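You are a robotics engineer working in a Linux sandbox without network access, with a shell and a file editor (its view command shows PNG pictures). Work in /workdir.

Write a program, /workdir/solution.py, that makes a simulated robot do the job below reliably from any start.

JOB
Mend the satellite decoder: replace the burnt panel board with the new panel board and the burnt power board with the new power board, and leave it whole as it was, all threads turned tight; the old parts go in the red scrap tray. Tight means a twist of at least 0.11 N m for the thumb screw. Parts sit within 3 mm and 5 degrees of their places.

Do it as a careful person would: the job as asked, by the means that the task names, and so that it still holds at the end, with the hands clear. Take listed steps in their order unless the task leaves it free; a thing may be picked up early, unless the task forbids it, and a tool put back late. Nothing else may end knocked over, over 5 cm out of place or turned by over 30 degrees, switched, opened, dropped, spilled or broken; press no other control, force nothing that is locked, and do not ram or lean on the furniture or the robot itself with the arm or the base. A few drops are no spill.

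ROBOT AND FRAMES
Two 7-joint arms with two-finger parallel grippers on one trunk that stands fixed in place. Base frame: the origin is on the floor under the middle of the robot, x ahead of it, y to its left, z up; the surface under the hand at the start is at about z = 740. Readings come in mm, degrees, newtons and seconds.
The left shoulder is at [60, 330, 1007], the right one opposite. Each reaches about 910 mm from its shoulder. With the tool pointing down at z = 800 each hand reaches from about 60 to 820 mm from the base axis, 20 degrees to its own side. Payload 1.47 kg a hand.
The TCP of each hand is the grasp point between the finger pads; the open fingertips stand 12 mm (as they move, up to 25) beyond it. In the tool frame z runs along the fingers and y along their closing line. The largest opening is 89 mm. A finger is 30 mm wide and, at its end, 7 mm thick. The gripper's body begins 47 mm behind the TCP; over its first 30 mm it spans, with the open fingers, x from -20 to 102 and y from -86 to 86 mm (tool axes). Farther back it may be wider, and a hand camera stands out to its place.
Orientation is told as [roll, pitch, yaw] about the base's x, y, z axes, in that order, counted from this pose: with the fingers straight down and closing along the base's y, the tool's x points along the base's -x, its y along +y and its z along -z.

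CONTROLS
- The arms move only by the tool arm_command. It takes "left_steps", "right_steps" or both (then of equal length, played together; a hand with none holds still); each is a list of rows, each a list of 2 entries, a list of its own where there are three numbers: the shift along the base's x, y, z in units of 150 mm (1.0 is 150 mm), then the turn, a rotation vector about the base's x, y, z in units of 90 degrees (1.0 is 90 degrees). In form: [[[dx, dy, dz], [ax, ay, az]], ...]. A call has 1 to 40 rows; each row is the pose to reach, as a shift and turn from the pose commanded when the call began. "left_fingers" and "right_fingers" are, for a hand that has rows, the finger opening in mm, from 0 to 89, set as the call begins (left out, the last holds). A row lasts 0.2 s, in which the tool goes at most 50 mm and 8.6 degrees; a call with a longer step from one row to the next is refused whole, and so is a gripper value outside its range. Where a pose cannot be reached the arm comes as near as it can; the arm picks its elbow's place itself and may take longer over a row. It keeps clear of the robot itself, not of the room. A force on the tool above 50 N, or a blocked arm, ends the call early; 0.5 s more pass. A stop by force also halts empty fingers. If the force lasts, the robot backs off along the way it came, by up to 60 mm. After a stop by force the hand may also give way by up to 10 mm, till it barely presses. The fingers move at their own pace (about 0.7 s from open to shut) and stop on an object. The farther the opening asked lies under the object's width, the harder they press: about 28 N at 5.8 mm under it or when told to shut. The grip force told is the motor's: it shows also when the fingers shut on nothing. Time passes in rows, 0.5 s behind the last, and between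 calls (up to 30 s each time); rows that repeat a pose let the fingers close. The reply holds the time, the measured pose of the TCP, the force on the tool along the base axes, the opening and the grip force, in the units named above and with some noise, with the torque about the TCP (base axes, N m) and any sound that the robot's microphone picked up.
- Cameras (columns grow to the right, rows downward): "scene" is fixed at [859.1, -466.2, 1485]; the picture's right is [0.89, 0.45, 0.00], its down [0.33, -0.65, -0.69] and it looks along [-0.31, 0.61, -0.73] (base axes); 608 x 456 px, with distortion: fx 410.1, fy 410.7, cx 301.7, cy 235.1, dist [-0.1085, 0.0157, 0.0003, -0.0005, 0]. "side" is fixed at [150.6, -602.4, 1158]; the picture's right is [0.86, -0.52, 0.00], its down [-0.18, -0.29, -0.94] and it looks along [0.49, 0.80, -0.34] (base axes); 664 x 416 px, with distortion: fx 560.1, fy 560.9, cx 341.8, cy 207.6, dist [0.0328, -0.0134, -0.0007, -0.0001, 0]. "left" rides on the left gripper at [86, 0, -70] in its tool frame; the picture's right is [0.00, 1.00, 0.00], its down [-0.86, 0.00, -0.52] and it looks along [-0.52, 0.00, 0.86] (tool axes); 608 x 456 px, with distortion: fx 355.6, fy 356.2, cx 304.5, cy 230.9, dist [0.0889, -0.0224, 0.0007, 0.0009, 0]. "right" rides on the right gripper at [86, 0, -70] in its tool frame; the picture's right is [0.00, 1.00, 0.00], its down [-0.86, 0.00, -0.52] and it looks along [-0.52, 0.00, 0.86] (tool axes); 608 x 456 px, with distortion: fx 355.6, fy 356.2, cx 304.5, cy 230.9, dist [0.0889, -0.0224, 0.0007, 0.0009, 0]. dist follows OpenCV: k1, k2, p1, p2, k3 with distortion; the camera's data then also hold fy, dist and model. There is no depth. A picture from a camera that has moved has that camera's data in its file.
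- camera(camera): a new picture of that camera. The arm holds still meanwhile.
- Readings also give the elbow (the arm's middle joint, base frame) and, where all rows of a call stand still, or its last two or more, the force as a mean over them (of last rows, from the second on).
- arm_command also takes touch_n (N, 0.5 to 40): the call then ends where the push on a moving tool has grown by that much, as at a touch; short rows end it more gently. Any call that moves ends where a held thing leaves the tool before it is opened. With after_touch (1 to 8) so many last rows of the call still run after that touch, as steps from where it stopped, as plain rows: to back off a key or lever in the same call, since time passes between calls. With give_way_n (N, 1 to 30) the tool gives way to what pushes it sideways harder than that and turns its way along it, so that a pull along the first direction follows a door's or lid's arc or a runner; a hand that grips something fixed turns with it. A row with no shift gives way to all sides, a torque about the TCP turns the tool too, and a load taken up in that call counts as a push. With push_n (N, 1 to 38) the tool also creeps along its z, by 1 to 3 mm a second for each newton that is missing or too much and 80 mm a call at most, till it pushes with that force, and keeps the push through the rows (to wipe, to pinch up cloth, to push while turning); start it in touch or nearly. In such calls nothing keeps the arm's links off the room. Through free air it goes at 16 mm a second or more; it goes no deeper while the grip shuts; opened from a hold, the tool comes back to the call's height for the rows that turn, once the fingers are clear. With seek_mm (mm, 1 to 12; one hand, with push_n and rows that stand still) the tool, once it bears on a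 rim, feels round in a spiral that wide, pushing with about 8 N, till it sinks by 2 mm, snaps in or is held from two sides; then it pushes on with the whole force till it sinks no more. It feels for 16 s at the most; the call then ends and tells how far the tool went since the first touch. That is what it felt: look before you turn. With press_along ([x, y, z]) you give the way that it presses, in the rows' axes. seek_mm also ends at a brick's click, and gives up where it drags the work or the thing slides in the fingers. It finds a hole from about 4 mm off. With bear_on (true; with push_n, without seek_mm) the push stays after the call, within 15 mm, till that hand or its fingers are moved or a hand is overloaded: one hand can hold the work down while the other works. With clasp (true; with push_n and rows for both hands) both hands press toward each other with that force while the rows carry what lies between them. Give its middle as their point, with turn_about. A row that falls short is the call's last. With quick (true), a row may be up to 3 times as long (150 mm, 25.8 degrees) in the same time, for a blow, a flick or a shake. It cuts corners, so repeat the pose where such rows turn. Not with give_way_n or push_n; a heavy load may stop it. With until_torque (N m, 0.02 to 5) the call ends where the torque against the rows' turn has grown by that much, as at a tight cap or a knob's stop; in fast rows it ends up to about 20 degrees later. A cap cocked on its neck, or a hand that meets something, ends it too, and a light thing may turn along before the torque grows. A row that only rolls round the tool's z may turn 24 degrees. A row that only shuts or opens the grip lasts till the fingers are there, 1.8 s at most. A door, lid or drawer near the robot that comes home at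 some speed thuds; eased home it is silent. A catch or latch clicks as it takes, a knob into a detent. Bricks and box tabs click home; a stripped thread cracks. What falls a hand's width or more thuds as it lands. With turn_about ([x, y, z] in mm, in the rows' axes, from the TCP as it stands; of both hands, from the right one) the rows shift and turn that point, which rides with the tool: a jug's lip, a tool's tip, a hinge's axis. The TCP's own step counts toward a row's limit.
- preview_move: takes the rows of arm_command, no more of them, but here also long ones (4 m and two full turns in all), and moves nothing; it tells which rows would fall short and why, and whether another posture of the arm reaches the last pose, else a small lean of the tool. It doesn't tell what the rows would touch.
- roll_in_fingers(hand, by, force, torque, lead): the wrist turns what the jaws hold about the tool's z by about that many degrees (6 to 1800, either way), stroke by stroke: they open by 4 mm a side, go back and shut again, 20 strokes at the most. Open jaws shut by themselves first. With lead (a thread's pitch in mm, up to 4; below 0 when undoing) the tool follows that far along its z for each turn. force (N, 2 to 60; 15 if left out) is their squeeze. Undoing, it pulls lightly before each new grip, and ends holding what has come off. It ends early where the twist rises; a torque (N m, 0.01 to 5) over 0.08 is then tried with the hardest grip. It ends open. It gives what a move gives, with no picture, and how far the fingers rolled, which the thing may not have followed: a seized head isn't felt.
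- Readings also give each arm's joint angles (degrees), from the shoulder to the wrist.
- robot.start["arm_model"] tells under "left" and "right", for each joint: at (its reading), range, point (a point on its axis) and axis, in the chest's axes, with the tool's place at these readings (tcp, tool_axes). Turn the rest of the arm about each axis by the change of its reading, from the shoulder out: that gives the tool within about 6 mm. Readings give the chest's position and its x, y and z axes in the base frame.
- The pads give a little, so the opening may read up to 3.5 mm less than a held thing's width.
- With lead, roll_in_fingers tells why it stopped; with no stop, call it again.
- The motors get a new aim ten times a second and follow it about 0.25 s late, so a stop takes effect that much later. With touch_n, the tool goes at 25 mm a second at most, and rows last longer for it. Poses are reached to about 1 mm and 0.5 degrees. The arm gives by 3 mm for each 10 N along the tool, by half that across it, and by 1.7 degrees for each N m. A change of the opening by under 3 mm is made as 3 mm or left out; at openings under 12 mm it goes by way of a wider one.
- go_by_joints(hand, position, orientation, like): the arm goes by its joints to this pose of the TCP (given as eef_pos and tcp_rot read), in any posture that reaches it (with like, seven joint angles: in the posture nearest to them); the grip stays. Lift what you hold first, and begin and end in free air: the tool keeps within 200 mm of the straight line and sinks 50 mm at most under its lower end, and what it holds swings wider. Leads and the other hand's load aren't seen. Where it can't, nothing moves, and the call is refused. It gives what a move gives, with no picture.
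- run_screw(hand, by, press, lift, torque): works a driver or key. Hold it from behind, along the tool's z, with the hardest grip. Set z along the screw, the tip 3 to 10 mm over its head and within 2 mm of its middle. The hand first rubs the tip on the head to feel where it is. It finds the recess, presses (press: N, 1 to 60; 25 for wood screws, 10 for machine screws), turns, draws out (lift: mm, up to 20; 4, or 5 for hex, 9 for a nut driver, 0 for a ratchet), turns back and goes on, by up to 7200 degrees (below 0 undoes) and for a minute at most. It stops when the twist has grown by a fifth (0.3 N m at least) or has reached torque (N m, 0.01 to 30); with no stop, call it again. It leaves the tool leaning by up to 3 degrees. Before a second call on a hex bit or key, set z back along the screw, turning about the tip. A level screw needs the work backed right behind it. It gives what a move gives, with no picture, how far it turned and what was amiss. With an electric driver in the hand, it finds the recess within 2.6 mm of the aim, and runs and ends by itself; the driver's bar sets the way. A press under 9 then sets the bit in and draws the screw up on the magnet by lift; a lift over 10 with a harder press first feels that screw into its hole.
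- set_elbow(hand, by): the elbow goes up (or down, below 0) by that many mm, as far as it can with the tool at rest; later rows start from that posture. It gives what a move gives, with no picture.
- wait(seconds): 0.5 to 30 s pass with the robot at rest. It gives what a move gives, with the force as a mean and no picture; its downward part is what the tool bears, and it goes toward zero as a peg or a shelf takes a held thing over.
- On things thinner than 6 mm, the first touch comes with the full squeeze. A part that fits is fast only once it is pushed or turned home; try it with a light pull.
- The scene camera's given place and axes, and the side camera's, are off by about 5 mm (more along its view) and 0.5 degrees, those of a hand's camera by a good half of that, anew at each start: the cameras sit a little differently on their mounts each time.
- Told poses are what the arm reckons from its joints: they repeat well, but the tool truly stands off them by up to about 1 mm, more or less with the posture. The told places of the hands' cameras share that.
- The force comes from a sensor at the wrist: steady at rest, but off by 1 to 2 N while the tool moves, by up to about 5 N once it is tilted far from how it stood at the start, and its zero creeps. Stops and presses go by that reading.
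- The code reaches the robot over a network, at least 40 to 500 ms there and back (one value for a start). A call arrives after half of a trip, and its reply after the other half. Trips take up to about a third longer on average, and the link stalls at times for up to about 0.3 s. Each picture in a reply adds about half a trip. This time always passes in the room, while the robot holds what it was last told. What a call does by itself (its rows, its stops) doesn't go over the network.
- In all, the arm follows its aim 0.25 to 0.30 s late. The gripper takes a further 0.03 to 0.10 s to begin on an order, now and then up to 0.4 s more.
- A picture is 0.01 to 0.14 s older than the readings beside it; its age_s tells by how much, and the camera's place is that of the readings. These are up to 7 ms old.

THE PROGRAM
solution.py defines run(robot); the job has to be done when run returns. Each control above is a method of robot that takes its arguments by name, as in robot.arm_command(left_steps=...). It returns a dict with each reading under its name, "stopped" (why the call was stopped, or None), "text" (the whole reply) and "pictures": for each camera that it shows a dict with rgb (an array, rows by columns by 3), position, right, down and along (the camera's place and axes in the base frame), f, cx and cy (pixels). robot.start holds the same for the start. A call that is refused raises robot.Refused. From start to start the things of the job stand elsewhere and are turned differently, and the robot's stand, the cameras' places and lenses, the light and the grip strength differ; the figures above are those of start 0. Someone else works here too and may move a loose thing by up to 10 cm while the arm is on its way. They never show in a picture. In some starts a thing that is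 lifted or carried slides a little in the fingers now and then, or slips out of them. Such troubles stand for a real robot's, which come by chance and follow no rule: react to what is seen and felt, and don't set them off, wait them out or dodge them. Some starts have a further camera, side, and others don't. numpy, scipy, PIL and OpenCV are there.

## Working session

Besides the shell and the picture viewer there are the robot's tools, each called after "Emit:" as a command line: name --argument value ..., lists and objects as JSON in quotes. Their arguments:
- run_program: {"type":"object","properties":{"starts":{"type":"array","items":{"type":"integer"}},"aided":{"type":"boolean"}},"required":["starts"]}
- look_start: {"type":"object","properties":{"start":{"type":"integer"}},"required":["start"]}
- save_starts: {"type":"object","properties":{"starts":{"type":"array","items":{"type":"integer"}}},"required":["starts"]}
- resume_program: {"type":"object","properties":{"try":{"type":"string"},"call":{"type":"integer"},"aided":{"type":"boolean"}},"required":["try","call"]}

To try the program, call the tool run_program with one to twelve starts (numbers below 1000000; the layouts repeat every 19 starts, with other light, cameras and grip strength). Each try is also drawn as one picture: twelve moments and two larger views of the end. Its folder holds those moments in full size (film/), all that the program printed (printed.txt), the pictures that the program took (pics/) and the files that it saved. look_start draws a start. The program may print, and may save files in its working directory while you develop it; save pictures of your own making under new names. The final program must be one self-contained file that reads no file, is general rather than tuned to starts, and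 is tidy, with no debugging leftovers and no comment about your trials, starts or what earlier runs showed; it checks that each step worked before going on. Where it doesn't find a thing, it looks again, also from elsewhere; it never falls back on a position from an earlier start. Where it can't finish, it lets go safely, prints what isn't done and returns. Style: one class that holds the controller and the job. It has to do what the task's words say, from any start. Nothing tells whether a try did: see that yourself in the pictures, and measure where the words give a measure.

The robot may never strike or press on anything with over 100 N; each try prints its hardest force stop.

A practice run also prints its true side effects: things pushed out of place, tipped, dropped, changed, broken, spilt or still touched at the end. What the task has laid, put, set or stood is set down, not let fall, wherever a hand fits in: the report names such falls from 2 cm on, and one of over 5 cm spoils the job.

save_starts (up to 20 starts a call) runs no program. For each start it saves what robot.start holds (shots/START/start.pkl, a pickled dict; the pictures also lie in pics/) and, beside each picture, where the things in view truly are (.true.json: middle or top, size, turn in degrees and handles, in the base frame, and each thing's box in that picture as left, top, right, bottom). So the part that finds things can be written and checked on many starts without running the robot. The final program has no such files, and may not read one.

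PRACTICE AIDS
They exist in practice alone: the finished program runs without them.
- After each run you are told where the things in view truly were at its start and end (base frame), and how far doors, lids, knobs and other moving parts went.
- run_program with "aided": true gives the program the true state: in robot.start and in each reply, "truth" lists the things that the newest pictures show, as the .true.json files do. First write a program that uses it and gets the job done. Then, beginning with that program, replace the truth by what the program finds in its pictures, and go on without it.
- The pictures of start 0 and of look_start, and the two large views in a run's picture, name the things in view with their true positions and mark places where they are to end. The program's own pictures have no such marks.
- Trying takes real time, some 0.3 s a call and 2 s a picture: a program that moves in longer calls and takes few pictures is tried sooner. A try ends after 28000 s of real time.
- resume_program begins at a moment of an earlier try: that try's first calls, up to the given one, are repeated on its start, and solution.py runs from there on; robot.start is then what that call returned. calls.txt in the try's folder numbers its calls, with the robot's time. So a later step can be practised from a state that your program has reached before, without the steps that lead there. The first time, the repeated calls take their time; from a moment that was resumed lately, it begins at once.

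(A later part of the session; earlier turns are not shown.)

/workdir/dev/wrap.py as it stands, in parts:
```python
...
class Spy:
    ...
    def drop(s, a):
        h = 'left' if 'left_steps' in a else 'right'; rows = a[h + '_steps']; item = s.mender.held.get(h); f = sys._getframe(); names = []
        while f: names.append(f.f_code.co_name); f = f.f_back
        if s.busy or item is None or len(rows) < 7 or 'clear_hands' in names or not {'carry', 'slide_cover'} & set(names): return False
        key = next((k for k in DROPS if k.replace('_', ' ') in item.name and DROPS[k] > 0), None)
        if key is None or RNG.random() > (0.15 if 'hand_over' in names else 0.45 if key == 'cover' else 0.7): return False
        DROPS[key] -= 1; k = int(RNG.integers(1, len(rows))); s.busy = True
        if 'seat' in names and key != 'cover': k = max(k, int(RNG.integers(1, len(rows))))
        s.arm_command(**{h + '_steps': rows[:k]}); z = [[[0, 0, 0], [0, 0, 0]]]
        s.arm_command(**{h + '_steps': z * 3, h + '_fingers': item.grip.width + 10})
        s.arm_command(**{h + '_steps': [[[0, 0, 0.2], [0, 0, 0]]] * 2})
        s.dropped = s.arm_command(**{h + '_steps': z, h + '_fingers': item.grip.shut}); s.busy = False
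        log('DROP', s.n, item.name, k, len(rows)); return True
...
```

View /workdir/v/a.png

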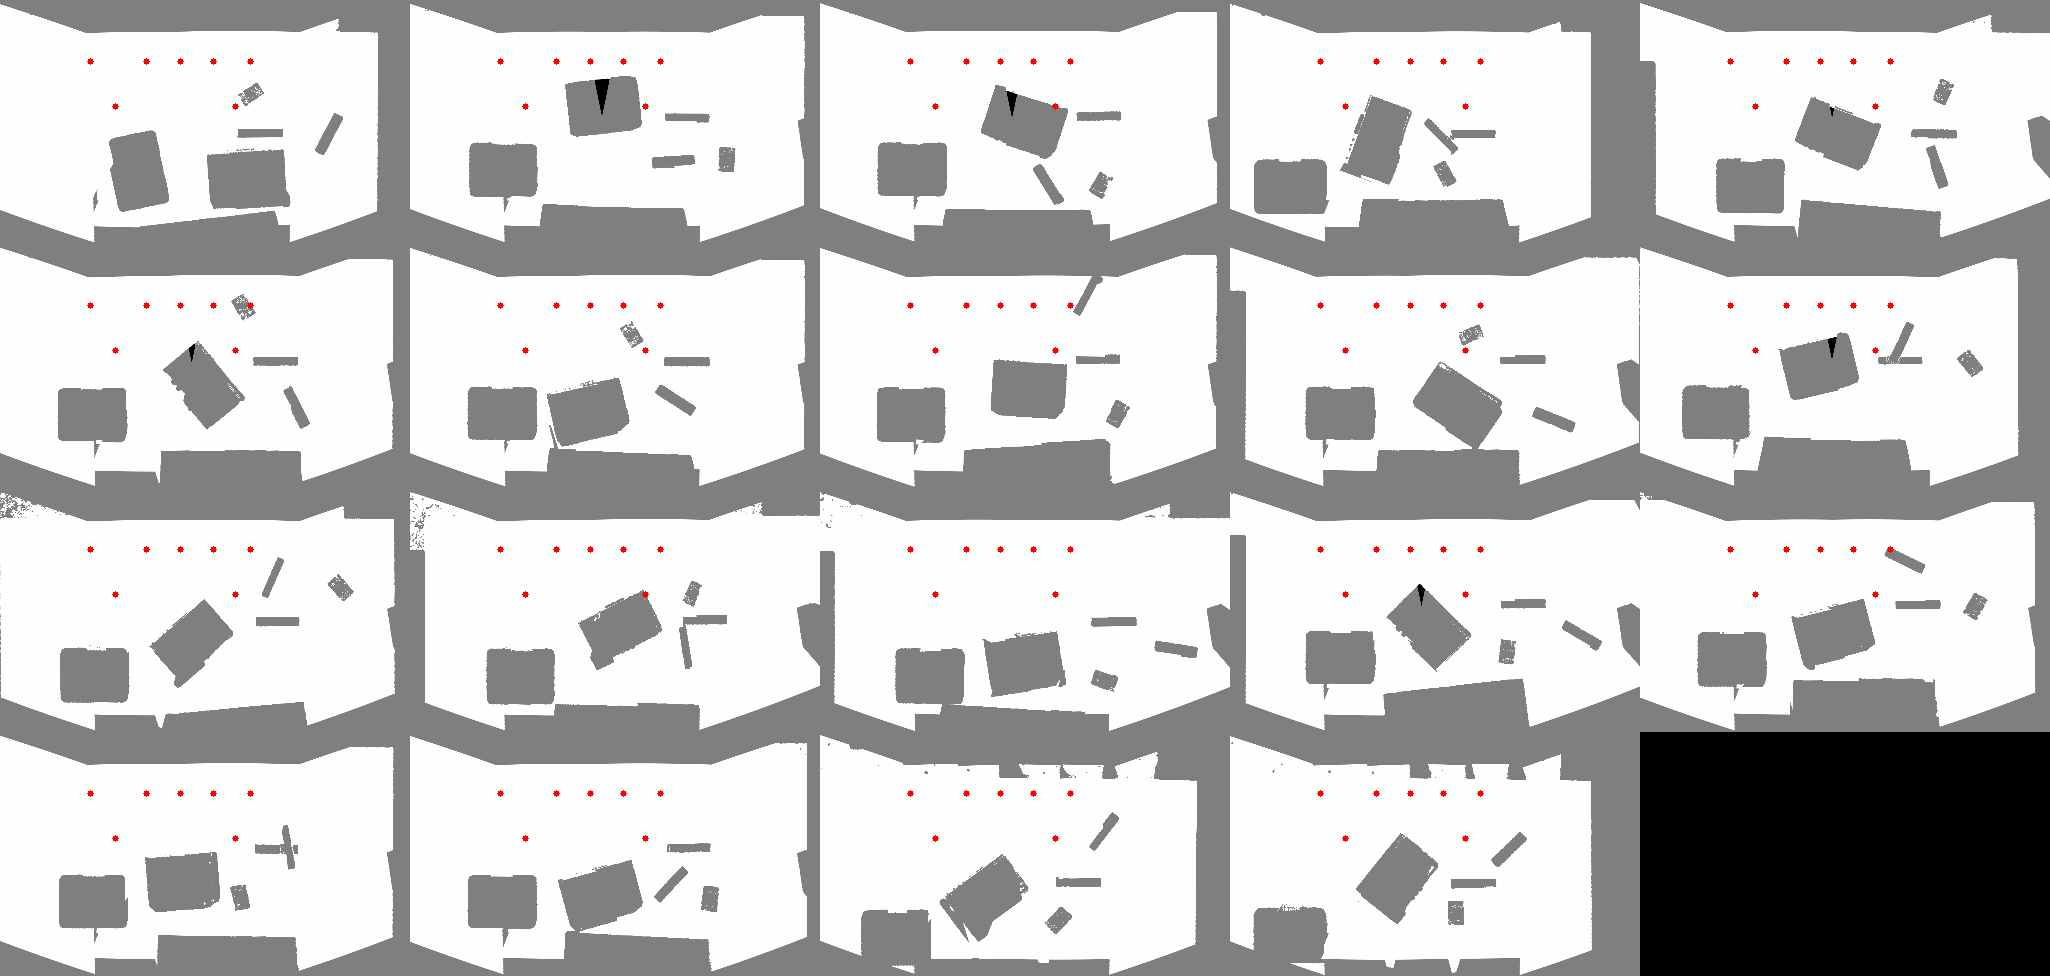

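```bash
cd /workdir && sed -i "s/0.45 if key == 'cover' else 0.7)/0.45 if key == 'cover' else 0.45)/" dev/wrap.py && python build.py dev troubles=20 drop=burnt_panel:2,new_panel:2,burnt_power:2,new_power:2 seed=4
```

```text
(no output)
```

Emit:
run_program --starts '[65,66,71,72,73,74,75,76]' --aided true

```text
start 65: the program ran to its end; ended at 693 s after 323 calls; force stops 0; side effects: none; picture: runs/041_start65/film.png
truly, at the start (base frame, mm): decoder base middle [621.0, 140.0, 763.0], turned -124.0 degrees; new power board middle [423.0, 182.0, 752.0], turned 113.0 degrees; new panel board middle [679.0, 433.0, 744.0], turned 68.0 degrees; vented cover middle [622.0, 140.0, 774.0], turned -124.0 degrees; thumb screw middle [724.0, 189.0, 789.0], turned -124.0 degrees; thumb screw middle [615.0, 26.0, 789.0], turned -124.0 degrees; red scrap tray top [650.0, -210.0, 744.0], turned -90.0 degrees; scrap tray middle [650.0, -210.0, 754.0], turned -90.0 degrees
truly, at the end (base frame, mm): decoder base middle [451.0, -21.0, 763.0], turned -90.0 degrees; new power board middle [423.0, 182.0, 752.0], turned 113.0 degrees; new panel board middle [387.0, -19.0, 757.0], turned -90.0 degrees; vented cover middle [626.0, 13.0, 764.0], turned -90.0 degrees; link plug middle [473.0, -239.0, 745.0], turned -90.0 degrees; thumb screw middle [683.0, 111.0, 779.0], turned -52.0 degrees; thumb screw middle [682.0, -85.0, 779.0], turned -50.0 degrees; burnt panel board middle [605.0, -231.0, 748.0], turned -89.0 degrees; burnt power board middle [467.0, 35.0, 766.0], turned -90.0 degrees; red scrap tray top [650.0, -210.0, 744.0], turned -90.0 degrees; control board middle [390.0, -595.0, 756.0], turned -90.0 degrees; scrap tray middle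 [650.0, -210.0, 754.0], turned -90.0 degrees; fence unit panel middle [565.0, -650.0, 766.0], turned -90.0 degrees
Not done: fit the new panel board; put the link plug back; put the burnt power board in the tray; fit the new power board; put the cover back; tighten thumb screw 1; tighten thumb screw 2; put the decoder back where it stood; draw the hands clear
clock 692.7 calls 323

start 66: the program ran to its end; ended at 1329 s after 575 calls; force stops 0; side effects: none; picture: runs/041_start66/film.png
truly, at the start (base frame, mm): decoder base middle [515.0, -5.0, 763.0], turned -76.0 degrees; new power board middle [507.0, 449.0, 752.0], turned 38.0 degrees; new panel board middle [444.0, 244.0, 745.0], turned -25.0 degrees; vented cover middle [515.0, -5.0, 774.0], turned -76.0 degrees; thumb screw middle [547.0, 103.0, 789.0], turned -76.0 degrees; thumb screw middle [594.0, -87.0, 789.0], turned -76.0 degrees; red scrap tray top [650.0, -310.0, 744.0], turned -90.0 degrees; scrap tray middle [650.0, -310.0, 754.0], turned -90.0 degrees
truly, at the end (base frame, mm): decoder base middle [515.0, -6.0, 763.0], turned -77.0 degrees; new power board middle [519.0, 52.0, 766.0], turned -77.0 degrees; new panel board middle [465.0, -17.0, 765.0], turned -77.0 degrees; vented cover middle [516.0, -5.0, 774.0], turned -77.0 degrees; thumb screw middle [548.0, 103.0, 789.0], turned -76.0 degrees; thumb screw middle [593.0, -88.0, 789.0], turned -72.0 degrees; burnt panel board middle [620.0, -335.0, 748.0], turned -90.0 degrees; burnt power board middle [680.0, -290.0, 756.0], turned 90.0 degrees; red scrap tray top [650.0, -310.0, 744.0], turned -90.0 degrees; scrap tray middle [650.0, -310.0, 754.0], turned -90.0 degrees
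The decoder is mended.
clock 1328.9 calls 575

start 71: the program ran to its end; ended at 1260 s after 567 calls; force stops 0; side effects: sat panel old was dropped, not set down; picture: runs/041_start71/film.png
truly, at the start (base frame, mm): decoder base middle [575.0, 34.0, 763.0], turned -76.0 degrees; new power board middle [506.0, 463.0, 752.0], turned 149.0 degrees; new panel board middle [366.0, 250.0, 744.0], turned 64.0 degrees; vented cover middle [576.0, 34.0, 774.0], turned -76.0 degrees; thumb screw middle [607.0, 143.0, 789.0], turned -76.0 degrees; thumb screw middle [655.0, -47.0, 789.0], turned -76.0 degrees; red scrap tray top [650.0, -260.0, 744.0], turned -90.0 degrees; scrap tray middle [650.0, -260.0, 754.0], turned -90.0 degrees
truly, at the end (base frame, mm): decoder base middle [575.0, 35.0, 763.0], turned -76.0 degrees; new power board middle [578.0, 92.0, 766.0], turned -75.0 degrees; new panel board middle [525.0, 22.0, 765.0], turned -76.0 degrees; vented cover middle [577.0, 35.0, 774.0], turned -76.0 degrees; thumb screw middle [606.0, 144.0, 789.0], turned -72.0 degrees; thumb screw middle [655.0, -46.0, 789.0], turned -70.0 degrees; burnt panel board middle [632.0, -235.0, 748.0], turned 107.0 degrees; burnt power board middle [680.0, -241.0, 757.0], turned -90.0 degrees; red scrap tray top [650.0, -260.0, 744.0], turned -90.0 degrees; scrap tray middle [650.0, -260.0, 754.0], turned -90.0 degrees; control board middle [390.0, -645.0, 756.0], turned -90.0 degrees
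The decoder is mended.
clock 1260.0 calls 567

start 72: the program ran to its end; ended at 1086 s after 458 calls; force stops 0; side effects: none; picture: runs/041_start72/film.png
truly, at the start (base frame, mm): decoder base middle [588.0, 8.0, 763.0], turned -85.0 degrees; new power board middle [644.0, 185.0, 752.0], turned 11.0 degrees; new panel board middle [493.0, 323.0, 748.0], turned -170.0 degrees; vented cover middle [589.0, 9.0, 774.0], turned -85.0 degrees; thumb screw middle [638.0, 111.0, 789.0], turned -85.0 degrees; thumb screw middle [654.0, -85.0, 789.0], turned -85.0 degrees; red scrap tray top [650.0, -260.0, 744.0], turned -90.0 degrees; scrap tray middle [650.0, -260.0, 754.0], turned -90.0 degrees
truly, at the end (base frame, mm): decoder base middle [589.0, 7.0, 763.0], turned -86.0 degrees; new power board middle [601.0, 63.0, 766.0], turned -86.0 degrees; new panel board middle [538.0, 3.0, 765.0], turned -86.0 degrees; vented cover middle [590.0, 7.0, 774.0], turned -85.0 degrees; thumb screw middle [639.0, 109.0, 789.0], turned -85.0 degrees; thumb screw middle [653.0, -87.0, 789.0], turned -83.0 degrees; burnt panel board middle [655.0, -258.0, 748.0], turned -103.0 degrees; burnt power board middle [619.0, -210.0, 756.0], turned -90.0 degrees; red scrap tray top [650.0, -260.0, 744.0], turned -90.0 degrees; scrap tray middle [650.0, -260.0, 754.0], turned -90.0 degrees; control board middle [390.0, -645.0, 756.0], turned -90.0 degrees
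The decoder is mended.
clock 1086.2 calls 458

start 73: the program ran to its end; ended at 1073 s after 432 calls; force stops 0; side effects: none; picture: runs/041_start73/film.png
truly, at the start (base frame, mm): decoder base middle [627.0, 30.0, 763.0], turned -75.0 degrees; new power board middle [650.0, 356.0, 752.0], turned 173.0 degrees; new panel board middle [604.0, 240.0, 744.0], turned 137.0 degrees; vented cover middle [628.0, 30.0, 774.0], turned -75.0 degrees; thumb screw middle [657.0, 139.0, 789.0], turned -75.0 degrees; thumb screw middle [709.0, -50.0, 789.0], turned -75.0 degrees; red scrap tray top [650.0, -260.0, 744.0], turned -90.0 degrees; scrap tray middle [650.0, -260.0, 754.0], turned -90.0 degrees
truly, at the end (base frame, mm): decoder base middle [627.0, 28.0, 763.0], turned -75.0 degrees; new power board middle [629.0, 86.0, 766.0], turned -75.0 degrees; new panel board middle [577.0, 15.0, 765.0], turned -75.0 degrees; vented cover middle [628.0, 29.0, 774.0], turned -75.0 degrees; thumb screw middle [657.0, 138.0, 789.0], turned -72.0 degrees; thumb screw middle [708.0, -51.0, 789.0], turned -70.0 degrees; burnt panel board middle [632.0, -282.0, 748.0], turned -92.0 degrees; burnt power board middle [679.0, -241.0, 756.0], turned 90.0 degrees; red scrap tray top [650.0, -260.0, 744.0], turned -90.0 degrees; scrap tray middle [650.0, -260.0, 754.0], turned -90.0 degrees; control board middle [390.0, -645.0, 756.0], turned -90.0 degrees
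The decoder is mended.
clock 1073.1 calls 432

start 74: the program ran to its end; ended at 1070 s after 492 calls; force stops 0; side effects: none; picture: runs/041_start74/film.png
truly, at the start (base frame, mm): decoder base middle [629.0, -37.0, 763.0], turned -53.0 degrees; new power board middle [715.0, 180.0, 752.0], turned -44.0 degrees; new panel board middle [450.0, 311.0, 744.0], turned -37.0 degrees; vented cover middle [630.0, -36.0, 774.0], turned -53.0 degrees; thumb screw middle [617.0, 76.0, 789.0], turned -53.0 degrees; thumb screw middle [734.0, -81.0, 789.0], turned -53.0 degrees; red scrap tray top [750.0, -310.0, 744.0], turned -90.0 degrees; scrap tray middle [750.0, -310.0, 754.0], turned -90.0 degrees
truly, at the end (base frame, mm): decoder base middle [631.0, -37.0, 763.0], turned -53.0 degrees; new power board middle [611.0, 17.0, 766.0], turned -53.0 degrees; new panel board middle [590.0, -67.0, 765.0], turned -53.0 degrees; vented cover middle [631.0, -35.0, 774.0], turned -53.0 degrees; thumb screw middle [617.0, 76.0, 789.0], turned -49.0 degrees; thumb screw middle [735.0, -80.0, 789.0], turned -46.0 degrees; burnt panel board middle [721.0, -291.0, 748.0], turned 90.0 degrees; burnt power board middle [781.0, -291.0, 756.0], turned -90.0 degrees; red scrap tray top [750.0, -310.0, 744.0], turned -90.0 degrees
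The decoder is mended.
clock 1069.7 calls 492

start 75: the program ran to its end; ended at 882 s after 347 calls; force stops 0; side effects: none; picture: runs/041_start75/film.png
truly, at the start (base frame, mm): decoder base middle [581.0, -36.0, 763.0], turned -39.0 degrees; new power board middle [688.0, 138.0, 752.0], turned -179.0 degrees; new panel board middle [500.0, 295.0, 744.0], turned 134.0 degrees; vented cover middle [581.0, -36.0, 774.0], turned -39.0 degrees; thumb screw middle [541.0, 70.0, 789.0], turned -39.0 degrees; thumb screw middle [693.0, -53.0, 789.0], turned -39.0 degrees; red scrap tray top [750.0, -360.0, 744.0], turned -90.0 degrees
truly, at the end (base frame, mm): decoder base middle [452.0, -18.0, 763.0], turned -90.0 degrees; new power board middle [688.0, 138.0, 752.0], turned -179.0 degrees; new panel board middle [388.0, -19.0, 757.0], turned -90.0 degrees; vented cover middle [628.0, -17.0, 764.0], turned -90.0 degrees; link plug middle [475.0, -240.0, 745.0], turned -90.0 degrees; thumb screw middle [684.0, 81.0, 779.0], turned -53.0 degrees; thumb screw middle [684.0, -115.0, 779.0], turned -50.0 degrees; burnt panel board middle [722.0, -380.0, 748.0], turned 90.0 degrees; burnt power board middle [468.0, 38.0, 766.0], turned -90.0 degrees; red scrap tray top [750.0, -360.0, 744.0], turned -90.0 degrees
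Not done: fit the new panel board; put the link plug back; put the burnt power board in the tray; fit the new power board; put the cover back; tighten thumb screw 1; tighten thumb screw 2; put the decoder back where it stood; draw the hands clear
clock 881.7 calls 347

start 76: the program ran to its end; ended at 868 s after 337 calls; force stops 0; side effects: none; picture: runs/041_start76/film.png
truly, at the start (base frame, mm): decoder base middle [670.0, 196.0, 763.0], turned -86.0 degrees; new power board middle [433.0, 212.0, 752.0], turned 124.0 degrees; new panel board middle [549.0, 444.0, 744.0], turned 152.0 degrees; vented cover middle [670.0, 196.0, 774.0], turned -86.0 degrees; thumb screw middle [721.0, 297.0, 789.0], turned -86.0 degrees; thumb screw middle [733.0, 101.0, 789.0], turned -86.0 degrees; red scrap tray top [653.0, -124.0, 744.0], turned -168.0 degrees; scrap tray middle [653.0, -124.0, 754.0], turned -168.0 degrees
truly, at the end (base frame, mm): decoder base middle [423.0, -19.0, 763.0], turned -90.0 degrees; new power board middle [433.0, 212.0, 752.0], turned 124.0 degrees; new panel board middle [549.0, 444.0, 744.0], turned 152.0 degrees; vented cover middle [637.0, 85.0, 766.0], turned -90.0 degrees; link plug middle [473.0, -239.0, 745.0], turned -90.0 degrees; thumb screw middle [692.0, 184.0, 780.0], turned -53.0 degrees; thumb screw middle [693.0, -12.0, 780.0], turned -51.0 degrees; burnt panel board middle [462.0, -186.0, 744.0], turned -29.0 degrees; red scrap tray top [653.0, -124.0, 744.0], turned -168.0 degrees
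Not done: put the burnt panel board in the tray; fit the new panel board; put the link plug back; put the burnt power board in the tray; fit the new power board; put the cover back; tighten thumb screw 1; tighten thumb screw 2; put the decoder back where it stood; draw the hands clear
clock 868.0 calls 337
```

```bash
cd /workdir; python dev/rep.py 041 | cut -c1-330; grep -h "recognise" runs/041_start76/log.txt | tail -8
```

```text
041_start65 Not done: fit the new | 
     163 DROP new panel board (-167 -82 z4 y69 t90) 179 NP LAY; 
     219 DROP new panel board (-2 -64 z17 y0 t36) 232 NP MOVED; 243 NP MOVED; 254 NP MOVED; 265 NP MOVED; 276 NP MOVED; 287 NP MOVED; 298 NP MOVED; 309 NP MOVED; 320 NP MOVED;
041_start66 The decoder is mended. | 
     124 SLIP burnt panel board (0 -102 z4 y4 t90) 145 BLOCK OP; 
     201 DROP new panel board (-178 -53 z4 y61 t90) 
     237 DROP new panel board (-52 -124 z4 y0 t90) 
     270 SLIP new panel board (-68 -127 z4 y-3 t90) 
     355 DROP burnt power board (140 26 z25 y3 t24) 376 BLOCK OW; 
     422 DROP new power board (-76 19 z29 y5 t18) 
     443 DROP new power board (-155 22 z12 y0 t0)
041_start71 The decoder is mended. | 
     128 DROP burnt panel board (115 -173 z4 y1 t90) 152 right NOHOLD OP; 170 right NOHOLD OP; 187 BLOCK OP; 205 BLOCK OP; 
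     228 SLIP stopped in row 3 (right hand): the held thing left the tool; the commanded pose is now the measured one ? 
     268 DROP new panel board (-168 -138 z4 y2 t90) 
     303 DROP new panel board (-174 -87 z4 y35 t90) 
     412 DROP new power board (-74 16 z29 y6 t17) 
     435 DROP new power board (-63 19 z27 y3 t11)
041_start72 The decoder is mended. | 
     127 DROP burnt panel board (-1 -139 z4 y-5 t90) 
     150 DROP burnt panel board (233 209 z8 y-12 t90) 
     191 DROP new panel board (-167 -114 z4 y18 t90) 
     225 DROP new panel board (-37 -133 z4 y7 t90) 
     310 DROP burnt power board (153 16 z12 y2 t0)
041_start73 The decoder is mended. | 
     163 DROP new panel board (-68 -139 z4 y0 t90) 
     199 DROP new panel board (-54 -135 z4 y-5 t90) 
     305 DROP new power board (-76 16 z29 y6 t18)
041_start74 The decoder is mended. | 
     127 DROP burnt panel board (-1 -132 z4 y0 t90) 
     185 DROP new panel board (-73 -136 z4 y3 t90) 
     222 DROP new panel board (-97 -130 z4 y7 t90) 
     322 DROP burnt power board (85 15 z36 y0 t6) 340 right arm cannot bring OW to its goal;
041_start75 Not done: fit the new | 
     128 DROP burnt panel board (125 -137 z4 y6 t90) 
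     188 DROP new panel board (-175 -44 z4 y4 t90) 
     223 DROP new panel board (0 -66 z20 y0 t9) 242 BLOCK NP; 256 NP MOVED; 267 NP MOVED; 278 NP MOVED; 289 NP MOVED; 300 NP MOVED; 311 NP MOVED; 322 NP MOVED; 333 NP MOVED; 344 NP MOVED;
041_start76 Not done: put the burn | 
     129 SLIP burnt panel board (175 30 z4 y65 t90) 153 right NOHOLD OP; 171 right NOHOLD OP; 189 right NOHOLD OP; 207 right NOHOLD OP; 225 right NOHOLD OP; 243 right NOHOLD OP; 261 right NOHOLD OP; 278 BLOCK OP; 297 right NOHOLD OP; 315 right NOHOLD OP; 333 right NOHOLD OP;
   recognise scrap tray 1 1s 0.90 0.00 [ 653.  -126.7  740. ] yaw 11.5 tilt [ 0. -0.]
   recognise burnt panel board 3 6s 1.14 0.39 [ 460.6 -186.3  740.8] yaw -28.6 tilt [-90.   0.]
   recognise scrap tray 1 1s 0.90 0.00 [ 653.8 -126.5  740. ] yaw 11.5 tilt [ 0. -0.]
   recognise burnt panel board 3 5s 1.14 0.40 [ 460.6 -186.2  740.8] yaw -28.6 tilt [-90.   0.]
   recognise scrap tray 1 1s 0.89 0.00 [ 653.4 -126.8  740. ] yaw 11.4 tilt [ 0. -0.]
   recognise burnt panel board 3 5s 1.15 0.39 [ 460.4 -186.7  740.8] yaw -28.8 tilt [-90.   0.]
   recognise scrap tray 1 1s 0.90 0.00 [ 653.4 -126.6  740. ] yaw 11.4 tilt [ 0. -0.]
   recognise burnt panel board 3 5s 1.14 0.40 [ 459.8 -188.4  740.8] yaw -28.9 tilt [-90.   0.]
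```

```bash
cd /workdir && cp -r src src_041 && wc -l src/* && cat src/a_head.py
```

```text
  255 src/a_head.py
  396 src/b_vision.py
   59 src/c_arm.py
  766 src/d_job.py
 1476 total
"""Mend the satellite decoder: open it, change its two burnt boards and close it again.

Lengths are in mm, angles in degrees, forces in newtons. A pose is a 4 x 4 matrix.
"""
from itertools import product
from types import SimpleNamespace

import cv2
import numpy as np
from scipy import ndimage
from scipy.spatial.transform import Rotation

TABLE = 740.0
TABLE_EDGE = 230  # the table is sure to reach this near to the robot
HANDS = ("left", "right")
OTHER = {"left": "right", "right": "left"}
SIDE = {"left": 1, "right": -1}


# ---------------------------------------------------------------- poses

def shift(x=0.0, y=0.0, z=0.0):
    pose = np.eye(4)
    pose[:3, 3] = x, y, z
    return pose


def turn(x=0.0, y=0.0, z=0.0):
    """The turn by a rotation vector."""
    pose = np.eye(4)
    pose[:3, :3] = cv2.Rodrigues(np.radians([x, y, z]).astype(float))[0]
    return pose


def turn_of(pose):
    return Rotation.from_matrix(pose[:3, :3]).as_rotvec(degrees=True)


def yaw_of(pose):
    return np.degrees(np.arctan2(pose[1, 0], pose[0, 0]))


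def wrap(angle):
    return (angle + 180) % 360 - 180


def apply(pose, points):
    return np.asarray(points, float) @ pose[:3, :3].T + pose[:3, 3]


def unit(vectors):
    return vectors / np.linalg.norm(vectors, axis=-1, keepdims=True)


def on_table(x, y, yaw):
    return shift(x, y, TABLE) @ turn(z=yaw)


def axes_of(pose):
    return shift(*-pose[:3, 3]) @ pose


def at_least(height, pose):
    return shift(z=max(height - pose[2, 3], 0)) @ pose


def close(a, b, distance, angle):
    return length(a[:3, 3] - b[:3, 3]) < distance and length(turn_of(inverse(a) @ b)) < angle


def poses_between(start, goal, pace):
    """Poses on a straight line to the goal, turning about the vertical and tilting at even rates."""
    way, change = (goal - start)[:3, 3], axes_of(goal @ inverse(start))
    yaw = wrap(2 * np.degrees(np.arctan2(*Rotation.from_matrix(change[:3, :3]).as_quat()[2:])))
    tilt = turn_of(turn(z=-yaw) @ change)
    count = int(max(length(way) / pace, length([yaw, *tilt]) / 8)) + 1
    return [shift(*start[:3, 3] + k * way) @ turn(z=k * yaw) @ turn(*k * tilt) @ axes_of(start)
            for k in np.arange(1, count + 1) / count]


def require(condition, complaint):
    if not condition:
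        raise RuntimeError(complaint)


inverse = np.linalg.inv
length = np.linalg.norm
DOWN = turn(y=180)


# ---------------------------------------------------------------- the parts

# Colour of each surface, and how sure it is to be brighter (+) or darker (-) than its neighbours.
# "any" hides what is behind it and is not measured itself.
PAINTS = {
    "table": ((196, 172, 120), 0.03),
    "grey": ((86, 88, 90), 0.0),
    "green": ((45, 110, 50), 0.0),
    "yellow": ((170, 140, 45), 0.0),
    "blue": ((45, 70, 140), 0.0),
    "red": ((165, 50, 42), 0.0),
    "brown": ((98, 85, 60), 0.0),
    "white": ((190, 188, 180), 0.3),
    "dark": ((40, 40, 40), -0.5),
    "slot": ((40, 41, 42), -0.5),
    "any": ((90, 90, 90), 0.0),
}
PAINT = {name: index for index, name in enumerate(PAINTS)}


def shape(*boxes):
    """A body made of boxes (paint, x0, x1, y0, y1, z0, z1), with points along its edges."""
    low = np.array([np.minimum(box[1::2], box[2::2]) for box in boxes], float)
    high = np.array([np.maximum(box[1::2], box[2::2]) for box in boxes], float)
    paint = np.array([PAINT[box[0]] for box in boxes])
    corners = np.array([list(product(*zip(a, b))) for a, b in zip(low, high)])
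    rows = []
    for k, axis in product(np.flatnonzero(paint != PAINT["any"]), range(3)):
        size, way = high[k, axis] - low[k, axis], np.eye(3)[axis]
        count = 1 if paint[k] == PAINT["slot"] else int(np.clip(size / 2.5, 3, 2.5 * size ** 0.5))
        for corner in corners[k][corners[k][:, axis] == low[k, axis]]:
            rows += [(*corner + way * size * (n + 1) / (count + 1), *way, size) for n in range(count)]
    rows = np.reshape(rows, (-1, 7))
    return SimpleNamespace(boxes=boxes, low=low, high=high, paint=paint, corners=corners,
                           points=rows[:, :3], ways=rows[:, 3:6], sizes=rows[:, 6])


def both_sides(paint, x0, x1, *rest):
    return (paint, x0, x1, *rest), (paint, -x0, -x1, *rest)


# The decoder's frame: the origin lies on the table under the vent, y points to the screws' side.
SHELL = (("grey", -109.7, 109.7, -71, 69.7, 3, 5),
         *both_sides("grey", 108, 110, -71, 69.7, 3, 24),
         ("grey", -109.7, 109.7, 67.3, 69.8, 3, 44.4),
         ("grey", -113.6, 113.6, -75.3, -70.9, 4, 47),
         ("any", -118, 118, -79, 74, 0, 4.9))
BASE = shape(*SHELL,
             *both_sides("any", 91, 105, 52, 66, 5, 45),
             *both_sides("grey", 56, 66.5, -51, -41, 5, 29),
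             ("green", -3.5, 91.5, -30.5, 54.5, 8.6, 10.1),
             ("white", 28.3, 71.7, 24.3, 49.7, 20.1, 20.2),
             ("white", 27.9, 52.1, -26, -16, 30.7, 30.8))
# Stand-offs and capacitors in the decoder (x, y, top): too small to measure, but they can be in a finger's way.
STUDS = shape(*[("any", x - 3.5, x + 3.5, y - 3.5, y + 3.5, 5, top) for x, y, top in (
    (-86, 0, 21), (-86, 36, 15), (-24, 0, 15), (-24, 36, 21), (16, -13, 18), (48, 0, 18), (68, -8, 16), (81, 19, 18))])
COVER = shape(("grey", -114, 114, -69.7, 73.9, 45, 47),
              *both_sides("grey", 112, 114, -69.7, 73.9, 10, 47),
              ("grey", -50, 50, -20, 20, 47, 59),
              *[("slot", x - 1.15, x + 1.15, -14.15, 14.15, 59, 59.1) for x in range(-42, 43, 6)],
              *both_sides("any", 88, 108, 49, 69, 47, 66))
DECODER = shape(*SHELL, *COVER.boxes)
PANEL = shape(("green", -62.5, 62.5, -0.8, 0.8, -14, 14),
              ("any", -31.5, 5.5, -7.8, -0.8, -8, 8),
              ("any", 9, 52, -7, -0.8, -7.5, 6))
CAPACITORS = ((-26, 9.3), (-19.2, -15.2), (23.5, -3), (22.3, -15.7))
POWER = shape(("yellow", -35, 35, -22.5, 22.5, 0, 1.6),
              ("dark", -11.7, 11.9, -7.7, 7.7, 1.6, 23.6),
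              ("any", -8.5, 8.5, -11.5, 11.5, 4, 21),
              *[("any", x - 4, x + 4, y - 4, y + 4, 1.6, 13.6) for x, y in CAPACITORS])
PLUG = shape(("blue", -12, 12, -6, 6, 9, 20.6),
             ("blue", -12, 12, -30, -6, 18.6, 20.6),
             ("blue", -12, 12, -30, -19.5, 13, 20.6),
             ("any", -10, 10, -1.5, 1.5, 0, 9))
TRAY = shape(("red", -97, 97, -67, 67, 0, 3),
             *both_sides("red", 97, 99.6, -69.6, 69.6, 0, 27.8),
             *[("red", -99.6, 99.6, 67 * side, 69.6 * side, 0, 27.8) for side in (1, -1)])
TRAY_FLOOR = shape(("red", -88, 88, -58, 58, 0, 4))
SCREWS = ((-98, 59), (98, 59))
SCREW_TOP = 61


def repainted(body, paint, place=(0, 0, 0)):
    """The boxes of a body in one paint, moved to a place."""
    return [(paint, *np.add(box[1:], np.repeat(place, 2))) for box in body.boxes]


def grip_at(pose, width, opening, shut=0, cost=0, lean=np.eye(4)):
    """A pose of the tool on a part, the part's width there, and how far the fingers open and shut.

    lean: how the tool has to lean so that the part comes to lie flat when it is laid aside.
    """
    return SimpleNamespace(pose=pose, width=width, opening=opening, shut=shut, cost=cost, lean=lean)


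def grips_from_above(place, yaw, *fingers):
    return [grip_at(shift(*place) @ turn(z=yaw + half) @ DOWN, *fingers) for half in (0, 180)]


def part(name, body, grips=(), seat=(0, 0, 0), entry=0, rests=(np.eye(4),), marks=(), mark_size=1, route=(),
         level=False):
    """A thing of the job.

    seat: its place in the decoder. entry: how far above that it first can touch.
    rests: the ways it can lie. marks: spots of strong contrast that tell its two ends apart.
    route: places in the decoder's frame by which it is carried, to keep it over the bare table where that can be.
    level: whether it is sure to stand flat on the table.
    """
    return SimpleNamespace(name=name, shape=body, paint=body.boxes[0][0], grips=grips, seat=shift(*seat),
                           entry=entry, rests=rests, marks=np.reshape(marks, (-1, 3)), mark_size=mark_size,
                           route=route, level=level, pose=None, view=None, inside=False, grip=None, in_hand=None)


def panel_board(name, paint, *route):
    grips = []
    for roll, x in product((0, -25, 25, 180, 155, 205), (0, -40, 40)):
        grips += [grip_at(turn(x=roll) @ shift(x, 0, 33.5) @ turn(z=half) @ DOWN, 2.6, 18 if roll else 13,
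                          cost=abs(x) + 60 * bool(roll), lean=turn(x=35)) for half in (0, 180)]
    for (face, depth), end in product(((0, 19), (180, 21.5)), (0, 180)):
        side = turn(z=face) @ turn(y=end)
        grips += [grip_at(side @ shift(x, depth) @ turn(x=90), 28.2, 38, 23, abs(x - 47)) for x in (8, 20, 32, 45, 55)]
        grips += [grip_at(side @ turn(x=roll) @ shift(x, 20.5 + face / 180) @ turn(x=90), 28.2, 33, 23,
                          50 + abs(x - 47) / 3 + 4 * abs(roll)) for x, roll in product(range(-66, 67, 11), (-8, 0, 8))]
    grips += [grip_at(shift(-13, -26.5) @ turn(y=end) @ turn(x=-90), 16, 24, 11, 90) for end in (0, 180)]
    pads = ((5.1, -6.2), (55.2, -1.4), (46.5, -1.3), (40, -8), (35.4, 7.3), (35.8, -7.4), (-5.8, -1.5), (-39.5, 3.7))
    marks = [(x, 0.8, z) for x, z in pads] + list(product((-27, -19, -11), [-7.8], (-5.5, 5.5)))
    return part(name, shape(repainted(PANEL, paint)[0], *PANEL.boxes[1:]), grips,
                (0, -46, 25.8), 18, [turn(x=roll) for roll in (90, -90, 0)], marks, 2, route)


def power_board(name, paint, *route):
    by_the_transformer = grips_from_above((0, 0, 39), 90, 24, 36)
    by_the_ends = [grip_at(turn(z=end) @ turn(y=roll) @ shift(z=13) @ DOWN, 70, 84, 65, 3 * roll, turn(y=50))
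                   for end, roll in product((90, -90), range(60, 200, 10))]
    plate, core = repainted(POWER, paint)[0], repainted(POWER, "grey" if paint == "brown" else "dark")[1]
    return part(name, shape(plate, core, *POWER.boxes[2:]), by_the_transformer + by_the_ends, (-55, 18.2, 15.2), 6,
                marks=[(-19.2, -15.2, 4), (-19.2, -15.2, 9), (-26, -7.3, 3)], mark_size=3.5, route=route)


def vented(name, body):
    return part(name, body, grips_from_above((0, 0, 73), 0, 40, 64), (0, 0.8, 0), 4,
                marks=[(-94, 55, 50), (94, 55, 50)], mark_size=7, level=body is DECODER)


def link_plug():
    return part("link plug", PLUG, grips_from_above((0, -2, 36), 90, 24, 36), (39.8, -21, 22.5), 8.5, [turn(x=21)])


def grips_at(item, pose):
    """The grips of an item that come from above, more or less, when it lies like this."""
    return [grip for grip in item.grips if (pose @ grip.pose)[2, 2] < -0.68]


def corners_of(item, pose):
    return apply(pose, item.shape.corners.reshape(-1, 3))


def middle_of(item, pose):
    corners = corners_of(item, pose)
    return (corners.min(0) + corners.max(0)) / 2


def floating(item, pose, height):
    """The pose, moved up or down till the item's lowest point is that high over the table."""
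    return shift(z=TABLE + height - corners_of(item, pose)[:, 2].min()) @ pose
```

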